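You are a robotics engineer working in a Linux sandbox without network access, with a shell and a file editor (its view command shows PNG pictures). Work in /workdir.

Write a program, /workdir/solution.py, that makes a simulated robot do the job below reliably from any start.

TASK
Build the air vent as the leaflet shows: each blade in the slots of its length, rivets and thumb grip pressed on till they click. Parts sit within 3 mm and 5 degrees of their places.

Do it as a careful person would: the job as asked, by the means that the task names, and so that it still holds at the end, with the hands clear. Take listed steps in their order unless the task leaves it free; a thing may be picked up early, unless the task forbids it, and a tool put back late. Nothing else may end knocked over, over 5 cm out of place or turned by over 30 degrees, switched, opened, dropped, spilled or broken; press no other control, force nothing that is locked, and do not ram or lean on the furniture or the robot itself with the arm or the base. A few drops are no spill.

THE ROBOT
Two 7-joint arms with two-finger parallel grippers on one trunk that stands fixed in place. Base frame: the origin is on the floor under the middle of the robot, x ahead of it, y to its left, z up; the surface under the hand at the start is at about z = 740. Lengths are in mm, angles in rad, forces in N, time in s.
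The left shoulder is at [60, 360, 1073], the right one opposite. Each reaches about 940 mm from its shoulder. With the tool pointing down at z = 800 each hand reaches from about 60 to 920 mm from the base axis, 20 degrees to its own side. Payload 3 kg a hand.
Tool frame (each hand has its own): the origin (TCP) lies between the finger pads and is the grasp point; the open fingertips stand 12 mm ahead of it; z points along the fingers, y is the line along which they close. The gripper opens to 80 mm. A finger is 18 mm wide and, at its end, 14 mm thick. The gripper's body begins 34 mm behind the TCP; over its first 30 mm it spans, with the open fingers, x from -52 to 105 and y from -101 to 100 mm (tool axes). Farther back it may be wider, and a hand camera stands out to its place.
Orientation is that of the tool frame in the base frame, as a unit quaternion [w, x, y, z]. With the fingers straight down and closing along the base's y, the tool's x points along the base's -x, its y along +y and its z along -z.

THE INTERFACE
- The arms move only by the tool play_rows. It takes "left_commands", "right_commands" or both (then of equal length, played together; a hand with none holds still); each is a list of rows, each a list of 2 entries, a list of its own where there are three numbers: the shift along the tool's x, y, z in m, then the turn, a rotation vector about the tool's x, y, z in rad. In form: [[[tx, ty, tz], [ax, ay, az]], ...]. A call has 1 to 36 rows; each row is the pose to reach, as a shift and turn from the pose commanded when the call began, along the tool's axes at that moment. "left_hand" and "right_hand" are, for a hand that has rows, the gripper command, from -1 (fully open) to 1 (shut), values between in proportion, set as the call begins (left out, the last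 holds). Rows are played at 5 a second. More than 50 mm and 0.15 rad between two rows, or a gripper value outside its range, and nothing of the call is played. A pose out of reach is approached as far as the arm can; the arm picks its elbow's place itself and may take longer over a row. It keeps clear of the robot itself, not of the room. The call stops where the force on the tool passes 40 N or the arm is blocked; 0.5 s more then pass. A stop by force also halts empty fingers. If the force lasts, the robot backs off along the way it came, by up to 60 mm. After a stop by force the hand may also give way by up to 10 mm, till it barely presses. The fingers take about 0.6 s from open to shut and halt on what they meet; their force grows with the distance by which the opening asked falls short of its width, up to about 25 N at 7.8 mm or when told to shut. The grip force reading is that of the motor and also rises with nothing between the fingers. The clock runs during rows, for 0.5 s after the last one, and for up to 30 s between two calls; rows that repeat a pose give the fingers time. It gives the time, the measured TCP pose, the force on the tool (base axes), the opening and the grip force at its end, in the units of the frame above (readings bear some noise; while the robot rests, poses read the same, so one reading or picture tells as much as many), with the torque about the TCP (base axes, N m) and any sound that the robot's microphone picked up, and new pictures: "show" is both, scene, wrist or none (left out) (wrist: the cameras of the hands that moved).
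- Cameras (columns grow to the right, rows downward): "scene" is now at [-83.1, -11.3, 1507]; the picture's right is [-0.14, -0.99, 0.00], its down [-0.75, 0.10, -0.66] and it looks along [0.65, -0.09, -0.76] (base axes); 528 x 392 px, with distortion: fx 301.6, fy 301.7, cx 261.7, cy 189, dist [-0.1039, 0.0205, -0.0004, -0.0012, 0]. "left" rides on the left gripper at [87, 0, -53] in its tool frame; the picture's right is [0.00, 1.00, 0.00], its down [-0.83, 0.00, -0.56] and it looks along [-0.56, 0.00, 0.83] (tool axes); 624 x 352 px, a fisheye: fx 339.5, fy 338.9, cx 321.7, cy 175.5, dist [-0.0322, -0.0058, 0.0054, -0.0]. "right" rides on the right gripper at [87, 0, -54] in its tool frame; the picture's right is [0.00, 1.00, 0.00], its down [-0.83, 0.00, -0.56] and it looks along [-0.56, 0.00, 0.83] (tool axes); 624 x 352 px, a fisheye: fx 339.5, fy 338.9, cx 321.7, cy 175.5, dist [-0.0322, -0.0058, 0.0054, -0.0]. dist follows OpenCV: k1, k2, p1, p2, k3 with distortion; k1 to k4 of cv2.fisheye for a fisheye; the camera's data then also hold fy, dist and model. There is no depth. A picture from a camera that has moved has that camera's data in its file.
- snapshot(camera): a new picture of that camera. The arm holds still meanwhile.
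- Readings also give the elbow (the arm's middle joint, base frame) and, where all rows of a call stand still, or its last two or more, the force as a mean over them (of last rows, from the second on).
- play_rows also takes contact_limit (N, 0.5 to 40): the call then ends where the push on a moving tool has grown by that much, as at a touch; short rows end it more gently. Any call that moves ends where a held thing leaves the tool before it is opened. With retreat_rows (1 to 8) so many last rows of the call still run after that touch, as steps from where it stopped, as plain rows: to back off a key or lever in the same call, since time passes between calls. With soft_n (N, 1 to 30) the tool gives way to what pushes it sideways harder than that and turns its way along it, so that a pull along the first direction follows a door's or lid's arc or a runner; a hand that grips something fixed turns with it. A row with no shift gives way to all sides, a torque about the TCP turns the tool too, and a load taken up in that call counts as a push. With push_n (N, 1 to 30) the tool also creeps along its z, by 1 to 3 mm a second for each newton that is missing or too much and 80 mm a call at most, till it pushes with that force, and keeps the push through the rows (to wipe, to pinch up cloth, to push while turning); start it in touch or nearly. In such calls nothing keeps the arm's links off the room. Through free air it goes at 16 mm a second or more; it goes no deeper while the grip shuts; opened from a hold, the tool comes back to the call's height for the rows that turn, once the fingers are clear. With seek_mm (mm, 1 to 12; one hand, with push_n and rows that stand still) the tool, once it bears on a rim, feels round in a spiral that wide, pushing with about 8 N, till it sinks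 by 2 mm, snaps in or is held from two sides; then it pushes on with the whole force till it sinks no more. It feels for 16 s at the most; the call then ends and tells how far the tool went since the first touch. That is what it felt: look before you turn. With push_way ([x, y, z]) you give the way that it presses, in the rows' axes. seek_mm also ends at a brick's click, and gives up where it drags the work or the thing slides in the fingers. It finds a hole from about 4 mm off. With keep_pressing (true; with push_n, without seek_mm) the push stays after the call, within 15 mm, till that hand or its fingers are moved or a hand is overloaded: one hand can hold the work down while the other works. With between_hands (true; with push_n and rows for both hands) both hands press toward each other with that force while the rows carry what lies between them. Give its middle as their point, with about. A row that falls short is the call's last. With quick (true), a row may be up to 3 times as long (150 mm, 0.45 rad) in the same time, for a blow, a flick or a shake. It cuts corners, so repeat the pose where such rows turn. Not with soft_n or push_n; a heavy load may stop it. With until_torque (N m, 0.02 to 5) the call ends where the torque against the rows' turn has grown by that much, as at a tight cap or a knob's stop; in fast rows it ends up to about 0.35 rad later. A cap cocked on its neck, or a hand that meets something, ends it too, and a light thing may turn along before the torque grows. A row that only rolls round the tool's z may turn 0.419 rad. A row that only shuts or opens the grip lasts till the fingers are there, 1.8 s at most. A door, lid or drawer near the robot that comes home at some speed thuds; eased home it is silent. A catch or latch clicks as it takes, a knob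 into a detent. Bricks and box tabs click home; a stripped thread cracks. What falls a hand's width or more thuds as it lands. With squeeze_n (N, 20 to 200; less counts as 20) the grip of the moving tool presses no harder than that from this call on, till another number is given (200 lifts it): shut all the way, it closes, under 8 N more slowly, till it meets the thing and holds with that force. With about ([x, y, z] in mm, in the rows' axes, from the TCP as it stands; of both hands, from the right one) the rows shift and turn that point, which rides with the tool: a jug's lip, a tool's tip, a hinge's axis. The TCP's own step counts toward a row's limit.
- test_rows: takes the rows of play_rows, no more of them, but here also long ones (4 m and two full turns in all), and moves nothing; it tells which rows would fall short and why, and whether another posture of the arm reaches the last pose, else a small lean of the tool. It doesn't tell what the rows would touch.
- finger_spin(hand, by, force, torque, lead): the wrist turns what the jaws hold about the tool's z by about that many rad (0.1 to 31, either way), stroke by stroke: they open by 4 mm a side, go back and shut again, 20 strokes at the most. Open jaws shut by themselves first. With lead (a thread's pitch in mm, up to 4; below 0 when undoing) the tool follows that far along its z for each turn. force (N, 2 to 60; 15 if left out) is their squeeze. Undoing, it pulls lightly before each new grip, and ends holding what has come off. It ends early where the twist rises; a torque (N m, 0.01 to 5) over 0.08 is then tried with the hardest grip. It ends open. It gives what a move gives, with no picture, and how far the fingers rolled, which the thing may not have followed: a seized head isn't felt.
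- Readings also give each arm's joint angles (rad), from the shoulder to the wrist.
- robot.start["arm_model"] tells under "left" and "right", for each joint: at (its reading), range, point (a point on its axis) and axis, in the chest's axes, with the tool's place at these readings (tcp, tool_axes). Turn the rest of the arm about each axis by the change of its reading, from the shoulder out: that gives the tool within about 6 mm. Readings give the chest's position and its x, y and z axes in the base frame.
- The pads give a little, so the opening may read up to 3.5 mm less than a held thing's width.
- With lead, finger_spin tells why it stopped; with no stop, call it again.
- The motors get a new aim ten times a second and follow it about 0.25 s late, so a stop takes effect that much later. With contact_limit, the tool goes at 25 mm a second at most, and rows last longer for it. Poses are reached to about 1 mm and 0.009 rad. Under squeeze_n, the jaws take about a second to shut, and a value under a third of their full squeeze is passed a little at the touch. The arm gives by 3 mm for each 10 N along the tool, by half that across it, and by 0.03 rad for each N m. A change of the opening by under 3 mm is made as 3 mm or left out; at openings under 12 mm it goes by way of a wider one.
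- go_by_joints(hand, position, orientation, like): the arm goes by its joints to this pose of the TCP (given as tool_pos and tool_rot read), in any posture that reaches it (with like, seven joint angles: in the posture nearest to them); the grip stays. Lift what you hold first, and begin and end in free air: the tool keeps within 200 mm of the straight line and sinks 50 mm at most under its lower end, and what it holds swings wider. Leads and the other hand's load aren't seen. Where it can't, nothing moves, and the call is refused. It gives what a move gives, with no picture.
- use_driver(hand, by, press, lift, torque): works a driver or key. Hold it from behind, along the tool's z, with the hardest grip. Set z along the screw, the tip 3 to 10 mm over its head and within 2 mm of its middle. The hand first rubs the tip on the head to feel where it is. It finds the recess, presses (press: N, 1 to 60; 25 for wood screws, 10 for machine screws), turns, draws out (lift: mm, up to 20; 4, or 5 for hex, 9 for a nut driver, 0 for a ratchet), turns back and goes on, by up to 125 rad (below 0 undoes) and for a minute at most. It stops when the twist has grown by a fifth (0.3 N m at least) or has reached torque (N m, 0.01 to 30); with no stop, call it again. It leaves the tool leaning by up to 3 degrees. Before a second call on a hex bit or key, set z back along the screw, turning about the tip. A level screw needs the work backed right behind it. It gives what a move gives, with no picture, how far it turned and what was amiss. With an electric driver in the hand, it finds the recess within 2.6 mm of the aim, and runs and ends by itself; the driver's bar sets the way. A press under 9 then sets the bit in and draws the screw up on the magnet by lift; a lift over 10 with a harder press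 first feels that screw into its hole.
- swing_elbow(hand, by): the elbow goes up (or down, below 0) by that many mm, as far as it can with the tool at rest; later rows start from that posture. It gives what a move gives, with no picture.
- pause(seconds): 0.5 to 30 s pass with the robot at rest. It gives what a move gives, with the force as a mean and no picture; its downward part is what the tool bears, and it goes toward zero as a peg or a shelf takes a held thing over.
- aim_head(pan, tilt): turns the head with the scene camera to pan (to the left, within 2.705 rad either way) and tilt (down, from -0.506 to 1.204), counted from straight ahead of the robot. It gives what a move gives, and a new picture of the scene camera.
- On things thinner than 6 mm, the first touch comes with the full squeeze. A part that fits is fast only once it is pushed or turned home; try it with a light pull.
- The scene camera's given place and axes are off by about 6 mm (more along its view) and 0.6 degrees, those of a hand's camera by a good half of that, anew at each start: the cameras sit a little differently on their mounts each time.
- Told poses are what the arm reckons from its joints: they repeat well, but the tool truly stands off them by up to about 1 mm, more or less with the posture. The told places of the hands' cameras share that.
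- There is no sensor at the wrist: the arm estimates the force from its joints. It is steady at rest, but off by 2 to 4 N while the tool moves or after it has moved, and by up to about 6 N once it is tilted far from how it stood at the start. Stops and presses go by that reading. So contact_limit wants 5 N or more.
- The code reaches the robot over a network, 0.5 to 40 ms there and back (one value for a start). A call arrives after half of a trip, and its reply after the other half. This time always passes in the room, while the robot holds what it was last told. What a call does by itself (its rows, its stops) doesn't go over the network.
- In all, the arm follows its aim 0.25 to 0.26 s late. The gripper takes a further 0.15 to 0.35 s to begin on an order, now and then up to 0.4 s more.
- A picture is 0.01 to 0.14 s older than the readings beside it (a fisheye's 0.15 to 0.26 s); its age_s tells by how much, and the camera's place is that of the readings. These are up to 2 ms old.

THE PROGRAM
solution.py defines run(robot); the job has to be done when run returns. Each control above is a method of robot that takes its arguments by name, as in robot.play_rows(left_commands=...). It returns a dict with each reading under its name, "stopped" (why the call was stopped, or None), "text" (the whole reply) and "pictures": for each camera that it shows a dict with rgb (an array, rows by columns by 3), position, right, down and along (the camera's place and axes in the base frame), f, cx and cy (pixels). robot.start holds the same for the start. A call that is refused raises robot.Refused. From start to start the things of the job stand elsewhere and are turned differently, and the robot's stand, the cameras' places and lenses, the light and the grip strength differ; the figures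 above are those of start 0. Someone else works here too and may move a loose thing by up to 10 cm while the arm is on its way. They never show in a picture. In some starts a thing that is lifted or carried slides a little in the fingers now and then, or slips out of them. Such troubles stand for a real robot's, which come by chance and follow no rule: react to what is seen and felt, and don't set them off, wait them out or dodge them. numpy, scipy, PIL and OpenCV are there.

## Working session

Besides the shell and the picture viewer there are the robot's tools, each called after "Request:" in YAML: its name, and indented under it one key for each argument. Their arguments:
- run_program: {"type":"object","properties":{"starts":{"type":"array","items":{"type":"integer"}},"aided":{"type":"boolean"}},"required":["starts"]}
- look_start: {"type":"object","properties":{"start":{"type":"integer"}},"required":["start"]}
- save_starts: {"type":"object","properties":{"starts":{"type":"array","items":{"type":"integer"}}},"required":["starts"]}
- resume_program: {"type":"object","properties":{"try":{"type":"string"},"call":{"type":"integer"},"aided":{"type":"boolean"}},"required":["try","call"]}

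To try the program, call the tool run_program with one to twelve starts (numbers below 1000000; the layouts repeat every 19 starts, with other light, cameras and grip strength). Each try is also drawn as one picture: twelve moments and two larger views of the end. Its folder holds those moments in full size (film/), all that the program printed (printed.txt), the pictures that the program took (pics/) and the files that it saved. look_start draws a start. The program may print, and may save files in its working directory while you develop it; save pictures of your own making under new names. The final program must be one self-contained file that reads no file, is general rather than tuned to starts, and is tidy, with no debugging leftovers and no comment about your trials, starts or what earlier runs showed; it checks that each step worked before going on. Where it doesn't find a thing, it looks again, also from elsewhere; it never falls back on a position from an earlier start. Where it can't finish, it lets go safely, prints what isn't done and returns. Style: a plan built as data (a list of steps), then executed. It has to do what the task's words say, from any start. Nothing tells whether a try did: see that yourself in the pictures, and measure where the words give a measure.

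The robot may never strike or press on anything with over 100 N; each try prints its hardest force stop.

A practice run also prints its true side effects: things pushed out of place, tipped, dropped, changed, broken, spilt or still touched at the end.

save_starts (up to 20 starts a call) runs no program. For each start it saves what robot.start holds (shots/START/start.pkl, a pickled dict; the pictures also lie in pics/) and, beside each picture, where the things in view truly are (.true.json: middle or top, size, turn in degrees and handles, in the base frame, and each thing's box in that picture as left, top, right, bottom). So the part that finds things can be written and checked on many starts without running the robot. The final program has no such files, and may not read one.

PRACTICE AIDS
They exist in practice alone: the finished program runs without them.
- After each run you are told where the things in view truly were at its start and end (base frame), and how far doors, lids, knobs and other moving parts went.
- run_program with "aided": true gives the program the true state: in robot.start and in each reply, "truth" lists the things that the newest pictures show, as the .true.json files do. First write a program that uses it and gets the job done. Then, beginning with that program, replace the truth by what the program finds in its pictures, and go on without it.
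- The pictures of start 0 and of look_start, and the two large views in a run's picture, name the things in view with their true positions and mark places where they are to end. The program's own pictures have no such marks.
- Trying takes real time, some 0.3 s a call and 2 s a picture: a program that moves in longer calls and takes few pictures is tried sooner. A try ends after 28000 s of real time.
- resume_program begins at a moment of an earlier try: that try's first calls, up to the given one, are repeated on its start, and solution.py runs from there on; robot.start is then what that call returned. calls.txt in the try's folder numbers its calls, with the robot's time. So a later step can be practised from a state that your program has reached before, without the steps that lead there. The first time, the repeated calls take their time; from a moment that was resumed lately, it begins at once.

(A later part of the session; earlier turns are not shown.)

```bash
cd /workdir && cat dev/src/65_eyes.py
```

```text
# ---------------------------------------------------------------- finding and measuring things

LOOSE = ((RAIL, 2), (GRIP, 1), (RIVET, 4))
IN_FINGERS = (1.5, 0.15, 0.7, 0.003, 0.7, 0.003)
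ARM_ERROR = (1, 1, 1, 0.003, 0.003, 0.003)
IN_SEAT = (0.5, 0.3, 0.2, 0.01, 0.002, 0.004)
BARELY_SEEN, SEEN, CLEARLY_SEEN = 0.36, 0.45, 0.55


def levelled(place, like):
    """place, but as high and as level as the pose like."""
    spin = place[:3, :3] @ like[:3, :3].T
    return flat(*place[:2, 3], like[2, 3], heading(spin[:, 0])) @ pose(axes=like[:3, :3])


class Eyes:
    """Looks through the hands' cameras and keeps the bench's things where they are seen."""

    def __init__(self, bench):
        self.bench = bench
        self.dice = np.random.default_rng(0)

    # -- taking views

    def look(self, hand):
        other = self.bench.other(hand)
        return hand.look([hand_blocks(other.opening).at(other.pose), other.links()])

    def look_with(self, *hands):
        return [self.look(hand) for hand in hands if hand]

    def viewpoints(self, hand, points, distance, pitch=-0.3, unlike=(), along=None, holder=None):
        """Costs, poses and postures from which the hand's camera sees the points, the best first.

        unlike lists views to differ from, along is a line to look along either way, and holder is a hand that is
        to come down with its load meanwhile.
        """
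        bench, other = self.bench, self.bench.other(hand)
        ways = np.array(list(itertools.product(np.arange(16) * np.pi / 8, (-0.55, -0.3, 0, 0.25, 0.5), (1, 1.25, 1.6))))
        tools = np.array([viewing_pose(points.mean(axis=0), distance * far, yaw, tilt) for yaw, tilt, far in ways])
        joints, room = hand.arm.solve(tools)
        cameras = tools @ CAMERA_MOUNT
        cost = (np.abs(ways[:, 1] - pitch) + 2 * (ways[:, 2] - 1) + 0.08 * np.abs(joints - hand.joints).sum(axis=1)
                + 2 * np.maximum(0.3 - room, 0) + hand.strain(joints) / 2)
        for view in unlike:
            cost += 1.5 * np.maximum(tools[:, :3, 1] @ view.tool.pose[:3, 1], 0)
        if along is not None:
            cost += 3 * (1 - np.abs(cameras[:, :3, 2] @ along))
        swept = [holder.body().at(shift(z=-HOVER)).grown(3)] if holder else []
        screens = Blocks.join([*(thing.blocks for thing in bench.all(LEAFLET)), HAND_BODY.at(other.pose), other.links(),
                               *([HAND_BODY.at(lifted(holder.pose, -HOVER / 2))] if holder else [])])
        options = []
        for k in np.nonzero((room > 0.05) & (bench.gaps(hand, joints, tools, swept) > TRAVEL_GAP + 2))[0]:
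            hidden = screens.hide(cameras[k, :3, 3], points).mean()
            if hidden < 0.5:
                options.append((cost[k] + 4 * hidden, tools[k], joints[k]))
        return sorted(options, key=lambda option: option[0])

    def post(self, hands, points, distance, **wishes):
        """Sends the best placed of the hands to where it sees the points, and gives that hand."""
        options = [(*option, hand) for hand in hands for option in self.viewpoints(hand, points, distance, **wishes)[:4]]
        for _, tool, joints, hand in sorted(options, key=lambda option: option[0]):
            if self.bench.route(hand, tool, joints):
                self.bench.travel(hand, tool, joints)
                if hand.opening < WIDE_OPEN - 5:
                    hand.fingers(WIDE_OPEN)
                return hand
        return None

    def views_of(self, target, distance, count, hands=None, pitch=-0.3):
        """Views of a place from different sides."""
        hands = hands or self.bench.free_hands
        nearest = min(hands, key=lambda hand: np.linalg.norm(hand.arm.shoulder - target))
        if np.linalg.norm(self.bench.other(nearest).pose[:3, 3] - target) < 350:
            self.bench.park(self.bench.other(nearest))
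        points, views = target + 12 * np.array([X + Z, Z - X, Y + Z, Z - Y]), []
        for _ in range(count):
            hand = (self.post([nearest], points, distance, pitch=pitch, unlike=views)
                    or self.post(hands, points, 1.5 * distance, pitch=pitch, unlike=views))
            if not hand:
                raise Missing('there is no place to look from')
            views.append(self.look(hand))
        return views

    def watcher(self, holder):
        """Posts the other hand where it sees the holder's load from the side; gives it, if there is such a place."""
        load = holder.load
        points = carry(lifted(load.pose, -HOVER / 2), load.kind.outline.points[::len(load.kind.outline.points) // 25])
        return self.post([self.bench.other(holder)], points, 160 + 0.6 * load.kind.size, pitch=0.25,
                         along=holder.pose[:3, 1], holder=holder)

    def overview(self):
        """Views of the whole table."""
        views = []
        for hand in self.bench.free_hands:
            self.bench.park(self.bench.other(hand))
            for x, y, z, pitch in ((470, 0.8, 1080, 0.05), (450, 0.8, 1060, -0.4), (520, 0.15, 1060, -0.3)):
                try:
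                    self.bench.travel(hand, tool_pose((x, y * hand.arm.shoulder[1], z), 0, pitch))
                except Trouble:
                    continue
                views.append(self.look(hand))
        return views

    # -- fitting things to views

    def sightings(self, thing, chain, views):
        bench = self.bench
        others = [*bench.lying([thing]), *(hand.load.blocks for hand in bench.hands if hand.load not in (None, thing))]
        screens = [Blocks.join(others)] if others else []
        return [Sighting(view, thing.kind.outline, chain, thing.kind.blocks, [view.screens, *screens]) for view in views]

    def refine(self, thing, views, reach):
        """Fits a lying thing to the views, within reach of where it is thought to be; gives its sightings."""
        swing = min(1.4 * reach / thing.kind.size, 0.6)
        guess = Guess(thing.pose, (reach, reach, 0.25, 0.001, 0.001, swing))
        sightings = self.sightings(thing, (guess,), views)
        nearest = min(np.linalg.norm(view.camera[:3, 3] - guess.pose[:3, 3]) for view in views)
        step = max(reach / 8, nearest / 260)
        scan(sightings, guess, spots(reach, step), spots(reach, step), [0], [0], [0], spots(swing, step / thing.kind.size))
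        fit(sightings, [guess])
        if thing.kind.slender:
            fit_ends(sightings, guess, 5 * reach)
        thing.put(levelled(guess.pose, guess.prior), thing.base)
        return sightings

    def spot(self, thing, views, places, reach):
        """Puts the thing at whichever of the places the views bear out best; tells whether they do."""
        before, results = thing.pose, []
        for place in [thing.least_turned(place) for place in places]:
            thing.put(place, thing.base)
            sightings = self.refine(thing, views, reach)
            results.append((merit(sightings), support(sightings), thing.pose))
        _, share, place = max(results, key=lambda result: result[0])
        thing.put(place if share > SEEN else before, thing.base)
        return share > SEEN

    def plan(self, views, leave=(), middle=None, reach=0, cell=2.5):
        """A plan of the table, or of a part of it, with the known things covered."""
        bench = self.bench
        low, high = bench.ends
        if middle is not None:
            low, high = np.maximum(low, middle[:2] - reach), np.minimum(high, middle[:2] + reach)
        screens = [*(thing.blocks.grown(6) for thing in bench.all(LEAFLET)),
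                   *(hand.load.blocks for hand in bench.hands if hand.load)]
        plan = Plan(views, low, high, cell, Blocks.join(screens) if screens else None)
        for blocks in bench.lying(leave):
            plan.cover(blocks.grown(4))
        return plan

    def groove(self, grip, place, view):
        """What the view shows of the underside of the thumb grip at that place: above 0 a groove, below 0 none."""
        points = carry(place, np.stack(np.meshgrid(spots(10, 1), spots(5.5, 0.25), [-8], indexing='ij'), axis=-1)[:, :, 0])
        eye, screens = view.camera[:3, 3], Blocks.join([view.screens, *self.bench.lying([grip])])
        if unit(place[:3, 3] - eye) @ place[:3, 2] < 0.35 or screens.hide(eye, points[::5, ::4].reshape(-1, 3)).any():
            return 0.0
        shades = view.sample(view.smooth, view.pixels(points))[..., 0].mean(axis=0)
        banks = np.minimum(np.maximum.accumulate(shades), np.maximum.accumulate(shades[::-1])[::-1])
        return min((banks - shades).max() / shades.mean(), 0.25) - 0.06

    def find_groove(self, grip, views):
        """Tells the thumb grip's underside from its top, with more views if need be."""
        for looks_left in (2, 1, 0):
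            below, above = (sum(self.groove(grip, grip.pose @ side, view) for view in views)
                            for side in (np.eye(4), UPSIDE_DOWN))
            if abs(below - above) > 0.1 or not looks_left:
                break
            hand = self.post(self.bench.free_hands, grip.blocks.corners()[0], 150, pitch=0.1, along=grip.pose[:3, 2],
                             unlike=views[-1:] if looks_left < 2 else ())
            views = [*views, self.look(hand)] if hand else views
        if above > below:
            grip.put(grip.pose @ UPSIDE_DOWN, None)
            self.refine(grip, views, 2)

    def inspect(self, thing, first=True):
        """Looks closely where the thing is thought to be, for any way that it may lie; tells whether it is there."""
        kind, middle = thing.kind, thing.pose[:3, 3]
        views = self.views_of(middle, 140 + kind.size, 3 if kind is GRIP else 2, pitch=0 if kind is GRIP else -0.3)
        plan = self.plan(views, self.bench.family(thing), middle, kind.size + 45, 1.0 if kind.size < 30 else 2.5)
        finds = [plan.find(kind, rest) for rest in kind.rests]
        places = [place for score, place in finds if score > max(0.25, max(score for score, _ in finds) - 0.25)]
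        if kind not in (FRAME, RACK, RAIL, RIVET):
            places += [pose(place[:3, 3]) @ HALF_TURN @ pose(axes=place[:3, :3]) for place in places]
        before = thing.pose
        thing.sure = self.spot(thing, views, [before, *places], 3 + kind.size / 20)
        if thing.sure and apart(before, thing.pose)[0] > 5:
            thing.put(thing.pose, None)
        if thing.sure and first and apart(before, thing.pose)[0] > 25:
            thing.sure = False
            return self.inspect(thing, first=False)
        if thing.sure and kind is GRIP:
            self.find_groove(thing, views)
        for other in self.bench.things:
            if other is not thing and other.base is None and other.kind is not LEAFLET and other.blocks.gap(thing.blocks) < 30:
                self.spot(other, views, [other.pose], 6)
        return thing.sure

    def locate(self, thing):
        """Finds a lying thing: where it was, else round about, else anywhere on the table."""
        before, base = thing.pose, thing.base
        if self.inspect(thing):
            return
        for reach in (130 + thing.kind.size, 2000):
            views = self.overview() if reach > 1000 else self.views_of(before[:3, 3], 330, 2)
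            doubtful = [other for other in self.bench.all(thing.kind) if not other.sure]
            plan = self.plan(views, [*self.bench.family(thing), *doubtful], before[:3, 3], reach)
            for _ in range(3):
                score, place = max((plan.find(thing.kind, rest) for rest in thing.kind.rests), key=lambda find: find[0])
                if score < 0.3:
                    break
                thing.put(thing.least_turned(place), None)
                with contextlib.suppress(Missing):
                    if self.inspect(thing):
                        return
                thing.put(before, base)
                plan.cover(thing.kind.blocks.at(place).grown(8))
        raise Missing(f'the {thing.kind.name} is nowhere to be seen')

    def rummage(self, thing, views):
        """Looks for a thing at any slant on or among the others; tells whether the views show it."""
        kind, known = thing.kind, self.bench.obstacles([thing])

        def fitted(place, roll):
            offset = Guess(np.eye(4), (3, 3, 3, roll, 0.05, 0.05))
            sightings = self.sightings(thing, (Guess(place), offset), views)
            fit(sightings, [offset])
            if kind.slender:
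                fit_ends(sightings, offset, 25)
            return merit(sightings), support(sightings), place @ offset.pose

        finds = [fitted(hunt(kind, views, known, thing.pose[:3, 3], 90, self.dice), 0.05) for _ in range(3)]
        if kind.slender:
            place = max(finds, key=lambda find: find[0])[2]
            level = place @ turn(X, -np.arctan2(place[2, 1], place[2, 2]))
            finds += [fitted(level @ turn(X, roll), FIRM) for roll in (0, np.pi / 2, -np.pi / 2)]
            finds = [(worth + 40 * (abs(at[2, 1] * at[2, 2]) < 0.02), share, at) for worth, share, at in finds
                     if at[2, 2] > -0.7]
        _, share, place = max(finds, key=lambda find: find[0])
        gap = kind.blocks.at(place).gap(known)
        thing.sure = share > CLEARLY_SEEN and gap < 5
        if thing.sure:
            thing.put(lifted(place, -gap if abs(gap) < 2 else 0), None)
        return thing.sure

    def fit_load(self, holder, tool, views):
        """A guess at how the holder's load lies in its fingers, with its sightings; tool is the guess at the hand."""
        load, size = holder.load, holder.load.kind.size
        local = Guess(inverse(holder.grasp.tool), np.divide(IN_FINGERS, (1, 1, 1, 1, size, 1)))
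        sightings = self.sightings(load, (tool, local), views)
        if any(view.chain[1] is not holder.mount for view in views):
            search(sightings, local, spots(8, 1.1), [0], spots(9, 1.1), [0], spots(min(0.6, 18 / size), 1.2 / size), [0])
            if load.kind.slender:
                fit_ends(sightings, local, 25)
            holder.grasp = replace(holder.grasp, tool=inverse(local.prior))
        return local, sightings

    @staticmethod
    def note_load(load, local, sightings):
        load.sure = support(sightings) > SEEN
        if not load.sure:
            raise Trouble(f'the {load.kind.name} does not show in the fingers as it should')
        load.local = local.pose

    def fit_frame(self, views):
        """A guess at the frame, with its sightings."""
        frame = self.bench.frame
        frame.sure = self.spot(frame, views, [frame.pose], 4.5)
        if not frame.sure:
            raise Trouble('the frame is not where it was')
        guess = Guess(frame.pose, (3, 3, 1, 0.003, 0.003, 0.03))
        sightings = self.sightings(frame, (guess,), views)
        fit(sightings, [guess, *(view.tool for view in views[1:])], (2.5, 1.5))
        return guess, sightings

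    def gauge_load(self, holder, views):
        """The pose of the holder's load, as the other hand sees it in its views."""
        tool = Guess(holder.pose, ARM_ERROR)
        local, sightings = self.fit_load(holder, tool, views)
        fit(sightings, [local, tool])
        self.note_load(holder.load, local, sightings)
        return tool.pose @ local.pose

    def gauge_seat(self, holder, views, anchor, first):
        """Gives the pose of the anchor, which is the frame or a part in it, and measures the holder's load.

        The holder's own view comes first. The load has to show the first time; later it may be lost against a
        background of its own colour.
        """
        frame, sightings = self.fit_frame(views)
        local, held = self.fit_load(holder, views[0].tool, views)
        chain = (frame,)
        if anchor.base:
            chain += (Guess(anchor.local), Guess(np.eye(4), IN_SEAT))
            sightings += self.sightings(anchor, chain, views)
        fit(sightings + held, [*chain, local, *(view.tool for view in views[1:])])
        if first or support(held) > SEEN:
            self.note_load(holder.load, local, held)
        return placed(chain)

    def misfit(self, part, seat, views):
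        """How far a part that was let go is from its seat in the frame; it is put where it is seen."""
        frame, _ = self.fit_frame(views)
        lever = max(part.kind.size, 50)
        offset = Guess(np.eye(4), (0.4, 0.4, 0.5, 0.02, 0.4 / lever, 0.005))
        seen = self.sightings(part, (frame, Guess(seat), offset), views)
        search(seen, offset, spots(0.5, 0.5), spots(0.5, 0.5), np.arange(0, 10, 0.7), [0], spots(6, 1) / lever, [0])
        if support(seen) < (CLEARLY_SEEN if part.fallen and part.kind.colour == 'pale' else SEEN):
            return np.inf
        part.local = seat @ offset.pose
        corners = part.kind.blocks.corners().reshape(-1, 3)
        return np.linalg.norm(carry(offset.pose, corners) - corners, axis=1).max()

    def has_left(self, part, views):
        """Whether the views show that a part is no longer where it was set into the frame."""
        offset = Guess(np.eye(4), IN_SEAT)
        seen = self.sightings(part, (Guess(part.pose), offset), views)
        fit(seen, [offset], (2.5, 1.5))
        return tally(seen)[1] > 200 and support(seen) < (CLEARLY_SEEN if part.kind is RAIL else BARELY_SEEN)

    # -- getting to know the table

    def chart_room(self, views):
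        """Finds the walls and the leaflets."""
        bench = self.bench
        low, high = Plan(views, (160, -1100), (1300, 900), 5).table_ends()
        bench.room, bench.ends = walls(*(high - 8)), (low + 6, high - 10)
        plan = Plan(views, *bench.ends, 4)
        bench.things = [thing for thing in bench.things if thing.kind is not LEAFLET]
        foot, before = Blocks.of(((4, -208, 0), (24, 208, 0))), Blocks.of(((-14, -228, 0), (6, 228, 0)))
        for _ in range(2):
            score, place = plan.match('pale', foot, before, spots(0.25, 0.02))
            if score > 0.6:
                guess = Guess(place @ LEAFLET.rests[0], (FREE, FREE, 1, FIRM, FIRM, FREE))
                sightings = [Sighting(view, LEAFLET.outline, (guess,), screens=[view.screens]) for view in views]
                scan(sightings, guess, spots(8, 1.5), spots(24, 2), [0], [0], [0], spots(0.02, 0.01))
                fit(sightings, [guess], (5, 3, 2))
                bench.things.append(Thing(LEAFLET, guess.pose))
                plan.cover(LEAFLET.blocks.at(guess.pose).grown(10))

    def chart(self, plan, wanted):
        """Adds the best finds of the plan till there are so many things of each kind."""
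        for kind, count in wanted:
            while len(self.bench.all(kind)) < count:
                score, place = plan.find(kind, kind.rests[0])
                if score < 0.4:
                    break
                self.bench.things.append(Thing(kind, place))
                plan.cover(kind.blocks.at(place).grown(40 if kind is RACK else 8))

    def calibrate(self, hand, views):
        """Finds how the camera truly sits, from the hand's open fingers and, if that is known, the frame."""
        fingers = finger_outline(hand.opening)
        offset, told = Guess(np.eye(4), (FREE,) * 6), Guess(hand.told_mount)
        hand.mount.pose = told.pose
        scan([Sighting(view, fingers.at(inverse(told.pose)), (view.tool, told, offset)) for view in views[:2]], offset,
             spots(7, 0.6), spots(7, 0.6), spots(13, 1.0), [0], [0], [0])
        hand.mount.pose = told.pose @ inverse(offset.pose)
        sightings, free = [Sighting(view, fingers, (view.tool,)) for view in views], [hand.mount]
        for frame in self.bench.all(FRAME):
            self.refine(frame, views, 9)
            guess = Guess(frame.pose, (FREE, FREE, 0.3, FIRM, FIRM, FREE))
            sightings += self.sightings(frame, (guess,), views)
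            free += [guess, *(view.tool for view in views)]
        fit(sightings, free, (5, 3.5, 2.5, 1.5, 1.5))
        return support(sightings)

    def survey(self):
        """Calibrates the cameras and charts the room and the things."""
        bench = self.bench
        bench.things, bench.clutter = [thing for thing in bench.things if thing.kind is LEAFLET], []
        views = self.overview()
        for hand in bench.hands:
            self.calibrate(hand, [view for view in views if view.chain[1] is hand.mount])
        self.chart_room(views)
        self.chart(self.plan(views, cell=4), ((FRAME, 1), (RACK, 1), (STAND, 1)))
        if not bench.all(FRAME):
            raise Trouble('the frame is nowhere to be seen')
        for hand in bench.hands[::-1]:
            bench.park(bench.other(hand))
            if self.calibrate(hand, self.views_of(bench.frame.pose[:3, 3], 240, 3, [hand])) < 0.6:
                raise Trouble(f'the {hand.side} camera\'s pictures do not fit the frame')
        bench.frame.sure = True
        self.chart_room(views)
        bench.things = [thing for thing in bench.things if thing.kind in (LEAFLET, FRAME)]
        plan = self.plan(views)
        self.chart(plan, ((RACK, 1), (STAND, 1)))
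        bench.clutter = plan.clutter()
        for blocks in bench.clutter:
            plan.cover(blocks.grown(5))
        self.chart(plan, LOOSE)
        if not bench.all(RACK):
            raise Trouble('the blade rack is nowhere to be seen')

    def sort_blades(self):
        """Tells the blades in the rack apart by where their ends show."""
        (rack,), kinds = self.bench.all(RACK), list(BLADES.values())
        self.bench.things = [thing for thing in self.bench.things if thing.kind not in kinds]
        blades = [Thing(kinds[-1], shift(0, row, 18), rack, sure=True) for row in RACK_ROWS]
        self.bench.things += blades
        views = self.views_of(rack.pose[:3, 3], 220, 4)
        rack.sure = self.spot(rack, views, [rack.pose], 7)
        if not rack.sure:
            self.locate(rack)
            raise Trouble('the blade rack was not where it had been')
        scores = np.zeros((len(blades), len(kinds)))
        for (i, blade), (k, kind) in itertools.product(enumerate(blades), enumerate(kinds)):
            ends = kind.outline.only((np.abs(kind.outline.points[:, 0]) > kind.size - 11.5))
            guess = Guess(blade.local, (3, 1, 1, FIRM, FIRM, FIRM))
            sightings = [Sighting(seen.view, ends, (Guess(rack.pose), guess), kind.blocks, seen.screens)
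                         for seen in self.sightings(blade, (), views)]
            scores[i, k] = scan(sightings, guess, spots(2, 0.5), spots(0.8, 0.4), [0], [0], [0], [0])
        for i, k in zip(*linear_sum_assignment(-scores)):
            blades[i].kind = kinds[k]
        self.scores = scores
        if sum(kinds[row.argmax()] is blade.kind for row, blade in zip(scores, blades)) < len(blades) - 1:
            raise Trouble('the blades\' lengths do not show clearly')
```

```bash
cd /workdir && cat dev/src/40_sight.py
```

```text
# ---------------------------------------------------------------- seeing

FREE, FIRM = 1e3, 1e-4
TABLE_COLOUR = np.array([26, 42, 34], np.float32)
COLOURS = ('table', 'pale', 'wood', 'red', 'black')


def ramp(value, low, high):
    return np.clip((value - low) / (high - low), 0, 1)


class Guess:
    """A pose and how far it may be off: along and about the axes that it is given in."""

    def __init__(self, value, spread=(FIRM,) * 6):
        self.pose = self.prior = value
        self.spread = np.array(spread, float)

    def move(self, step):
        self.pose = pose(self.pose[:3, 3] + step[:3], Rotation.from_rotvec(step[3:]).as_matrix() @ self.pose[:3, :3])

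    def offset(self):
        return np.r_[self.pose[:3, 3] - self.prior[:3, 3],
                     Rotation.from_matrix(self.pose[:3, :3] @ self.prior[:3, :3].T).as_rotvec()]


def placed(chain):
    return functools.reduce(np.matmul, (guess.pose for guess in chain), np.eye(4))


class View:
    """A picture of a hand's camera, with the tool pose that it was taken from and the blocks that ride in it."""

    def __init__(self, picture, tool, mount, screens):
        self.rgb = np.asarray(picture['rgb'])
        self.smooth = cv2.GaussianBlur(self.rgb.astype(np.float32), (0, 0), 0.65)
        self.focal = np.array([picture['f'], picture['fy']])
        self.middle = np.array([picture['cx'], picture['cy']])
        self.bend = np.r_[1, picture['dist']][::-1]
        self.tool = Guess(tool, (0.4, 0.4, 0.4, 0.0015, 0.0015, 0.0015))
        self.chain = (self.tool, mount)
        self.screens = screens

    @property
    def camera(self):
        return placed(self.chain)

    def pixels(self, points):
        local = carry(inverse(self.camera), points)
        radius = np.hypot(local[..., 0], local[..., 1]) + 1e-9
        angle = np.minimum(np.arctan2(radius, local[..., 2]), 1.3)
        return local[..., :2] * (angle * np.polyval(self.bend, angle ** 2) / radius)[..., None] * self.focal + self.middle

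    def holds(self, pixels, border=4):
        return np.all((pixels > border) & (pixels < np.array(self.rgb.shape[1::-1]) - 1 - border), axis=-1)

    def sample(self, image, pixels):
        grid = pixels.astype(np.float32).reshape(len(pixels), -1, 2)
        values = cv2.remap(image, grid, None, cv2.INTER_LINEAR, borderMode=cv2.BORDER_REPLICATE)
        return values.reshape(*pixels.shape[:-1], -1)

    def across(self, points, along, outward):
        """The pixels of edge points, and the edges' outward normals in the picture."""
        pixels = self.pixels(points)
        normals = unit(self.pixels(points + 0.1 * along) - pixels)[..., ::-1] * (-1, 1)
        side = ((self.pixels(points + 0.1 * outward) - pixels) * normals).sum(axis=-1, keepdims=True)
        return pixels, np.where(side < 0, -normals, normals)

    def slopes(self):
        """The picture's gradients along columns and rows, as shares of its brightness."""
        soft = cv2.GaussianBlur(self.smooth, (0, 0), 0.9)
        level = soft.mean(axis=2, keepdims=True) + 20
        return [np.ascontiguousarray(np.gradient(soft, axis=axis) / level) for axis in (1, 0)]

    def colours(self):
        """How much each pixel looks like each of the COLOURS, judged against the green of the table."""
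        r, g, b = self.smooth.transpose(2, 0, 1)
        green = (g > 1.25 * r) & (g > b) & (g < 110) & (g > 12)
        even = self.smooth * (TABLE_COLOUR / np.median(self.smooth[green], axis=0) if green.any() else 1)
        near = [cv2.resize(cv2.GaussianBlur(image.astype(np.float32)[::4, ::4], (0, 0), 7), green.shape[::-1])
                for image in (even[..., 1] * green / TABLE_COLOUR[1], green)]
        r, g, b = even.transpose(2, 0, 1) * (near[1] + 0.02) / (near[0] + 0.02) + 1
        warmth, greenness = (r - b) / (r + b), (g - r) / (g + r)
        return np.stack([ramp(greenness, 0.03, 0.09) * ramp(g, 110, 85) * ramp(g, 16, 24) * ramp(g - b, -8, -2),
                         ramp(np.minimum(r, b), 46, 70) * ramp(np.abs(warmth), 0.24, 0.16),
                         ramp(warmth, 0.14, 0.28) * ramp(r / g, 1.8, 1.55) * ramp(r, 22, 36),
                         ramp(r / g, 1.5, 1.8) * ramp(r, 22, 40),
                         np.maximum(ramp(g, 32, 22), ramp(greenness, 0.13, 0.06) * ramp(g, 80, 60)) * ramp(warmth, 0.3, 0.2)],
                        axis=-1).astype(np.float32)


class Sighting:
    """An outline in a view; chain places it, blocks are its own body and screens the other things in the way."""

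    def __init__(self, view, outline, chain, blocks=None, screens=()):
        self.view, self.outline, self.chain, self.blocks, self.screens = view, outline, chain, blocks, list(screens)
        self.shown = self.found = self.marks = self.normals = self.strong = None

    def showing(self, own=True):
        """The part of the outline that the camera should see."""
        here, eye = placed(self.chain), self.view.camera[:3, 3]
        outline = self.outline.only(self.view.holds(self.view.pixels(carry(here, self.outline.points))))
        if own:
            outline = outline.only(outline.turned_to(carry(inverse(here), eye)))
        for screens in self.screens + ([self.blocks.grown(-0.45).at(here)] if own and self.blocks else []):
            outline = outline.only(~screens.hide(eye, carry(here, outline.points)))
        return outline

    def measure(self, reach):
        """Finds each point's edge in the picture, within reach pixels."""
        self.shown = self.showing()
        if not len(self.shown.points):
            self.found = self.strong = np.zeros(0, bool)
            self.marks = self.normals = np.zeros((0, 2))
            return
        outline = self.shown.at(placed(self.chain))
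        pixels, self.normals = self.view.across(outline.points, outline.along, outline.outward())
        spots = np.arange(-reach - 1, reach + 1.01, 0.25)
        grid = pixels[:, None] + spots[:, None] * self.normals[:, None]
        sideways = self.normals[:, None, ::-1] * (-1, 1)
        colours = np.mean([self.view.sample(self.view.smooth, grid + k * sideways) for k in (-1.2, 0, 1.2)], axis=0)
        fall, spots = colours[:, :-4] - colours[:, 4:], spots[2:-2]
        steep = np.where(outline.bright[:, None], fall.mean(axis=2), np.sqrt((fall ** 2).mean(axis=2)))
        share = steep / (colours[:, 2:-2].mean(axis=2) + 20)
        peaks = (steep[:, 1:-1] >= steep[:, :-2]) & (steep[:, 1:-1] > steep[:, 2:]) & (share[:, 1:-1] > 0.045)
        worth = peaks * np.tanh(share[:, 1:-1] / 0.15) * np.exp(-0.5 * (spots[1:-1] / reach) ** 2)
        best, rows = worth.argmax(axis=1) + 1, np.arange(len(pixels))
        before, top, after = (steep[rows, best + k] for k in (-1, 0, 1))
        spot = spots[best] + 0.25 * np.clip(0.5 * (before - after) / (before - 2 * top + after - 1e-9), -1, 1)
        self.found, self.marks = worth.max(axis=1) > 0, pixels + spot[:, None] * self.normals
        self.strong = ramp(share[rows, best], 0.03, 0.09)

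    def misses(self):
        points = carry(placed(self.chain), self.shown.points[self.found])
        return ((self.view.pixels(points) - self.marks[self.found]) * self.normals[self.found]).sum(axis=1)

    def borne_out(self):
        """How many of the points lie on clear edges of the picture."""
        distance = np.linalg.norm(carry(placed(self.chain), self.shown.points[self.found]) - self.view.camera[:3, 3], axis=1)
        return (self.strong[self.found] * (np.abs(self.misses()) < 0.8 + 70 / distance)).sum()

    def slopes(self, free):
        """How the misses change with each of the free guesses."""
        points = carry(placed(self.chain), self.shown.points[self.found])
        pixels = self.view.pixels(points)
        pull = np.stack([((self.view.pixels(points + 0.01 * axis) - pixels) * self.normals[self.found]).sum(axis=1)
                         for axis in (X, Y, Z)], axis=1) / 0.01
        slopes = np.zeros((len(points), len(free), 6))
        for sign, chain in ((1, self.chain), (-1, self.view.chain)):
            for k, guess in enumerate(chain):
                if guess in free:
                    axes, middle = placed(chain[:k])[:3, :3], placed(chain[:k + 1])[:3, 3]
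                    slopes[:, free.index(guess)] += sign * np.hstack([pull @ axes, np.cross(points - middle, pull) @ axes])
        return slopes.reshape(len(points), 6 * len(free))

    def agreement(self, poses):
        """How well the picture's edges bear out each of these poses of the chain's last guess."""
        poses = placed(self.chain[:-1]) @ poses
        rolls = np.ptp(poses[:, :3, :3], axis=0).max() > 0.5
        outline = self.showing(own=not rolls)
        outline = outline.only(np.random.default_rng(0).permutation(len(outline.points))[:700 if rolls else 220])
        if len(outline.points) < 8:
            return np.zeros(len(poses))
        scores = []
        for batch in np.array_split(poses, len(poses) // 500 + 1):
            axes, middles = batch[:, :3, :3], batch[:, None, :3, 3]
            pixels, normals = self.view.across(outline.points @ axes.swapaxes(1, 2) + middles,
                                               outline.along @ axes.swapaxes(1, 2), outline.outward() @ axes.swapaxes(1, 2))
            rise = sum(self.view.sample(slope, pixels) * normals[..., k, None] for k, slope in enumerate(self.view.slopes))
            share = np.where(outline.bright, -rise.mean(axis=2), np.sqrt((rise ** 2).mean(axis=2)))
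            shows = outline.turned_to(((self.view.camera[:3, 3] - middles) @ axes)[:, 0]) if rolls else np.ones(share.shape)
            scores.append((np.tanh(share / 0.15) * shows * self.view.holds(pixels)).sum(axis=1) / (shows.sum(axis=1) + 5))
        return np.concatenate(scores)


def tally(sightings):
    """How many points of the outlines lie on edges of the pictures, and how many should."""
    return sum(s.borne_out() for s in sightings), sum(len(s.found) for s in sightings)


def support(sightings):
    """The share of the outlines that lies on edges of the pictures."""
    borne_out, shown = tally(sightings)
    return borne_out / max(shown, 12)


def merit(sightings):
    """Points of the outlines that lie on edges of the pictures, less those that do not."""
    borne_out, shown = tally(sightings)
    return 2 * borne_out - shown


def fit(sightings, free, reaches=(3.5, 2.5, 1.5, 1.5)):
    """Moves the free guesses till the outlines lie on the pictures' edges."""
    trust = np.concatenate([guess.spread for guess in free]) ** -2.0
    for reach in reaches:
        for sighting in sightings:
            sighting.measure(reach)
        for _ in range(3):
            misses = np.concatenate([sighting.misses() for sighting in sightings])
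            slopes = np.vstack([sighting.slopes(free) for sighting in sightings])
            weighted = slopes.T / (1 + (misses / (0.35 * reach)) ** 2)
            offsets = np.concatenate([guess.offset() for guess in free])
            steps = np.linalg.solve(weighted @ slopes + np.diag(trust), -weighted @ misses - trust * offsets)
            for guess, step in zip(free, steps.reshape(-1, 6)):
                guess.move(step)


def spots(reach, step):
    return np.arange(-np.floor(reach / step), np.floor(reach / step) + 1) * step


def scan(sightings, guess, *ranges):
    """Moves the guess to the best of a grid of steps, with one range of values for each of its six ways."""
    steps = np.stack(np.meshgrid(*ranges, indexing='ij'), axis=-1).reshape(-1, 6).astype(float)
    poses = many_poses(guess.pose[:3, 3] + steps[:, :3],
                       Rotation.from_rotvec(steps[:, 3:]) * Rotation.from_matrix(guess.pose[:3, :3]))
    scores = np.mean([sighting.agreement(poses) for sighting in sightings], axis=0)
    scores -= 0.004 * ((steps / (np.abs(steps).max(axis=0) + FIRM)) ** 2).sum(axis=1)
    guess.pose = poses[scores.argmax()]
    return scores.max()


def search(sightings, guess, *ranges):
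    """Fits the guess where it is, unless a scan of the ranges finds a place that the pictures bear out far better."""
    start = guess.pose
    scan(sightings, guess, *ranges)
    guess.prior = found = guess.pose
    fit(sightings, [guess])
    there, guess.prior, guess.pose = tally(sightings), start, start
    fit(sightings, [guess])
    here = tally(sightings)
    if there[0] - here[0] > 0.12 * max(there[1], here[1]):
        guess.prior = guess.pose = found
        fit(sightings, [guess])
        guess.prior = guess.pose


def fit_ends(sightings, guess, reach):
    """Moves the guess at a long thing lengthwise if its ends show clearly better somewhere else within reach."""
    ends = [Sighting(one.view, one.outline.only(np.abs(one.outline.along[:, 0]) < 0.5), one.chain, one.blocks, one.screens)
            for one in sightings]
    steps = spots(reach, 0.5)
    poses = guess.pose @ np.array([shift(x) for x in steps])
    scores = np.mean([end.agreement(poses) for end in ends], axis=0)
    if scores.max() > 1.3 * scores[np.abs(steps) < 1.6].max() + 0.04:
        guess.pose = guess.prior = poses[scores.argmax()]
        fit(sightings, [guess])


def strange_edges(view, known):
    """The picture's edges that the known blocks don't make; each pixel has the cosine and sine of twice its slope."""
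    across, down = view.slopes
    edges = ((across + 1j * down) ** 2).mean(axis=2)
    edges *= np.tanh(np.sqrt(np.abs(edges)) / 0.06) ** 2 / (np.abs(edges) + 1e-9)
    boxes = Outline.join([Outline.prism(oblong(x, y), -z, z).at(t) for t, (x, y, z) in zip(known.poses, known.halves)])
    strange = np.ones(edges.shape, np.uint8)
    for pixel in view.pixels(Sighting(view, boxes, (), known).showing().points):
        cv2.circle(strange, np.round(pixel).astype(int).tolist(), 3, 0, -1)
    return np.float32(np.dstack([edges.real * strange, edges.imag * strange]))


def likeness(view, edges, outline, poses):
    """How well the outline runs along the view's strange edges in each of the poses."""
    axes, middles = poses[:, :3, :3], poses[:, None, :3, 3]
    points = outline.points @ axes.swapaxes(1, 2) + middles
    pixels = view.pixels(points)
    right, down = unit(view.pixels(points + 0.1 * outline.along @ axes.swapaxes(1, 2)) - pixels).transpose(2, 0, 1)
    cosine, sine = view.sample(edges, pixels).transpose(2, 0, 1)
    match = np.sqrt(np.maximum(cosine * (down ** 2 - right ** 2) - 2 * sine * right * down, 0))
    shows = outline.turned_to(((view.camera[:3, 3] - middles) @ axes)[:, 0])
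    return (match * shows * view.holds(pixels)).sum(axis=1) / (shows.sum(axis=1) + 5)


def hunt(kind, views, known, middle, reach, dice):
    """The likeliest pose, at any slant, of a thing on or among the known blocks: a swarm of poses closes in on it."""
    edges = [strange_edges(view, known) for view in views]
    outline = kind.outline.only(dice.permutation(len(kind.outline.points))[:110 if kind.slender else 250])
    steps = dice.uniform(-1, 1, (12000, 6)) * (reach, reach, 16, np.pi, 0.2 if kind.slender else np.pi / 2, np.pi)
    poses = many_poses(steps[:, :3] + (*middle[:2], TABLE + 18), Rotation.from_euler('ZYX', steps[:, 3:]))
    spread = np.array([2, 0.6, 0.6, 0.08, 0.8 / kind.size, 0.8 / kind.size])
    for blur in (6, 4.5, 3.5, 2.5, 1.8, 1.2, 0.8):
        scores = np.mean([likeness(view, cv2.GaussianBlur(image, (0, 0), blur), outline, poses)
                          for view, image in zip(views, edges)], axis=0)
        order = np.argsort(-scores)[:500]
        off_ground = np.clip(np.abs(kind.blocks.at(poses[order]).gap(known, 10)) - blur, 0, 5)
        best = poses[order[np.argsort(0.015 * off_ground - scores[order])[:150]]]
        steps = blur * spread * dice.normal(size=(15 * len(best), 6))
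        poses = np.vstack([best, np.repeat(best, 15, axis=0) @ many_poses(steps[:, :3], Rotation.from_rotvec(steps[:, 3:]))])
    return best[0]


class Plan:
    """The table from above between two corners, pieced together from views; rows run along x."""

    def __init__(self, views, low, high, cell=2.5, screens=None):
        self.low, self.cell = np.array(low[:2], float), cell
        lines = [np.arange(a, b, cell) for a, b in zip(self.low, high)]
        self.points = np.stack(np.meshgrid(*lines, [TABLE + 7], indexing='ij'), axis=-1)[:, :, 0]
        best = np.zeros(self.points.shape[:2])
        self.colours = np.zeros((*best.shape, len(COLOURS)), np.float32)
        coarse = self.points[::2, ::2]
        for view in views:
            eye, pixels = view.camera[:3, 3], view.pixels(self.points)
            blocks = Blocks.join([view.screens.grown(3), screens] if screens else [view.screens.grown(3)])
            hidden = np.float32(blocks.hide(eye, coarse.reshape(-1, 3))).reshape(coarse.shape[:2])
            merit = view.holds(pixels) * (cv2.resize(hidden, best.shape[::-1]) == 0) / np.linalg.norm(self.points - eye, axis=-1)
            self.colours[merit > best] = view.sample(view.colours, pixels)[merit > best]
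            best = np.maximum(best, merit)
        self.open = best > 0

    def footprint(self, blocks, low, shape):
        image = np.zeros(shape, np.uint8)
        for corners in blocks.corners():
            cells = np.round((corners[:, 1::-1] - low[::-1]) / self.cell * 16).astype(np.int32)
            cv2.fillConvexPoly(image, cv2.convexHull(cells), 1, shift=4)
        return image > 0

    def cover(self, blocks):
        self.open &= ~self.footprint(blocks, self.low, self.open.shape)

    def layer(self, colour):
        return self.colours[..., COLOURS.index(colour)] * self.open

    def match(self, colour, inside, around, yaws):
        """The best place for a shape of that colour with none of it around: its score (up to 1) and pose."""
        layer = self.layer(colour)
        if colour == 'wood':
            layer = cv2.morphologyEx(layer, cv2.MORPH_CLOSE, np.ones((round(18 / self.cell) | 1,) * 2))
        layer = np.where(self.open, layer, 0.1).astype(np.float32)
        half = int(np.linalg.norm(Blocks.join([inside, around]).corners()[..., :2], axis=-1).max() / self.cell) + 1
        best = (-1.0, np.eye(4))
        for yaw in yaws:
            core, near, ring = (self.footprint(blocks.at(turn(Z, yaw)), np.full(2, -half * self.cell), (2 * half + 1,) * 2)
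                                for blocks in (inside, inside.grown(3), around))
            ring &= ~near
            scores = cv2.filter2D(layer, -1, np.float32(core / core.sum() - 1.5 * ring / ring.sum()),
                                  borderType=cv2.BORDER_CONSTANT)
            cell = np.unravel_index(scores.argmax(), scores.shape)
            best = max(best, (scores[cell], flat(*self.points[cell][:2], 0, yaw)), key=lambda entry: entry[0])
        return best

    def find(self, kind, rest):
        """The best place for such a thing that lies so."""
        blocks = kind.blocks.at(rest)
        yaws = np.linspace(0, 2 * np.pi, int(max(24, kind.size)), endpoint=False)
        score, place = self.match(kind.colour, blocks, blocks.grown(9), yaws if kind in (FRAME, RIVET) else yaws[yaws < np.pi])
        return score, place @ rest

    def table_ends(self):
        """The low and high corner of what shows as table."""
        table = self.layer('table') > 0.5
        xs, ys = self.points[table.sum(axis=1) * self.cell > 90, 0, 0], self.points[0, table.sum(axis=0) * self.cell > 90, 1]
        return np.array([xs[0], ys[0]]), np.array([xs[-1], ys[-1]])

    def clutter(self, area=9000, height=45):
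        """Blocks round the large patches that are neither table nor covered."""
        patches = cv2.morphologyEx(np.uint8(self.open & (self.layer('table') < 0.5)), cv2.MORPH_OPEN, np.ones((3, 3)))
        count, labels, stats, _ = cv2.connectedComponentsWithStats(patches)
        found = [self.points[labels == k] for k in range(1, count) if stats[k, cv2.CC_STAT_AREA] * self.cell ** 2 > area]
        return [Blocks.of(((*p.min(axis=0)[:2], TABLE), (*p.max(axis=0)[:2], TABLE + height), 4)) for p in found]
```

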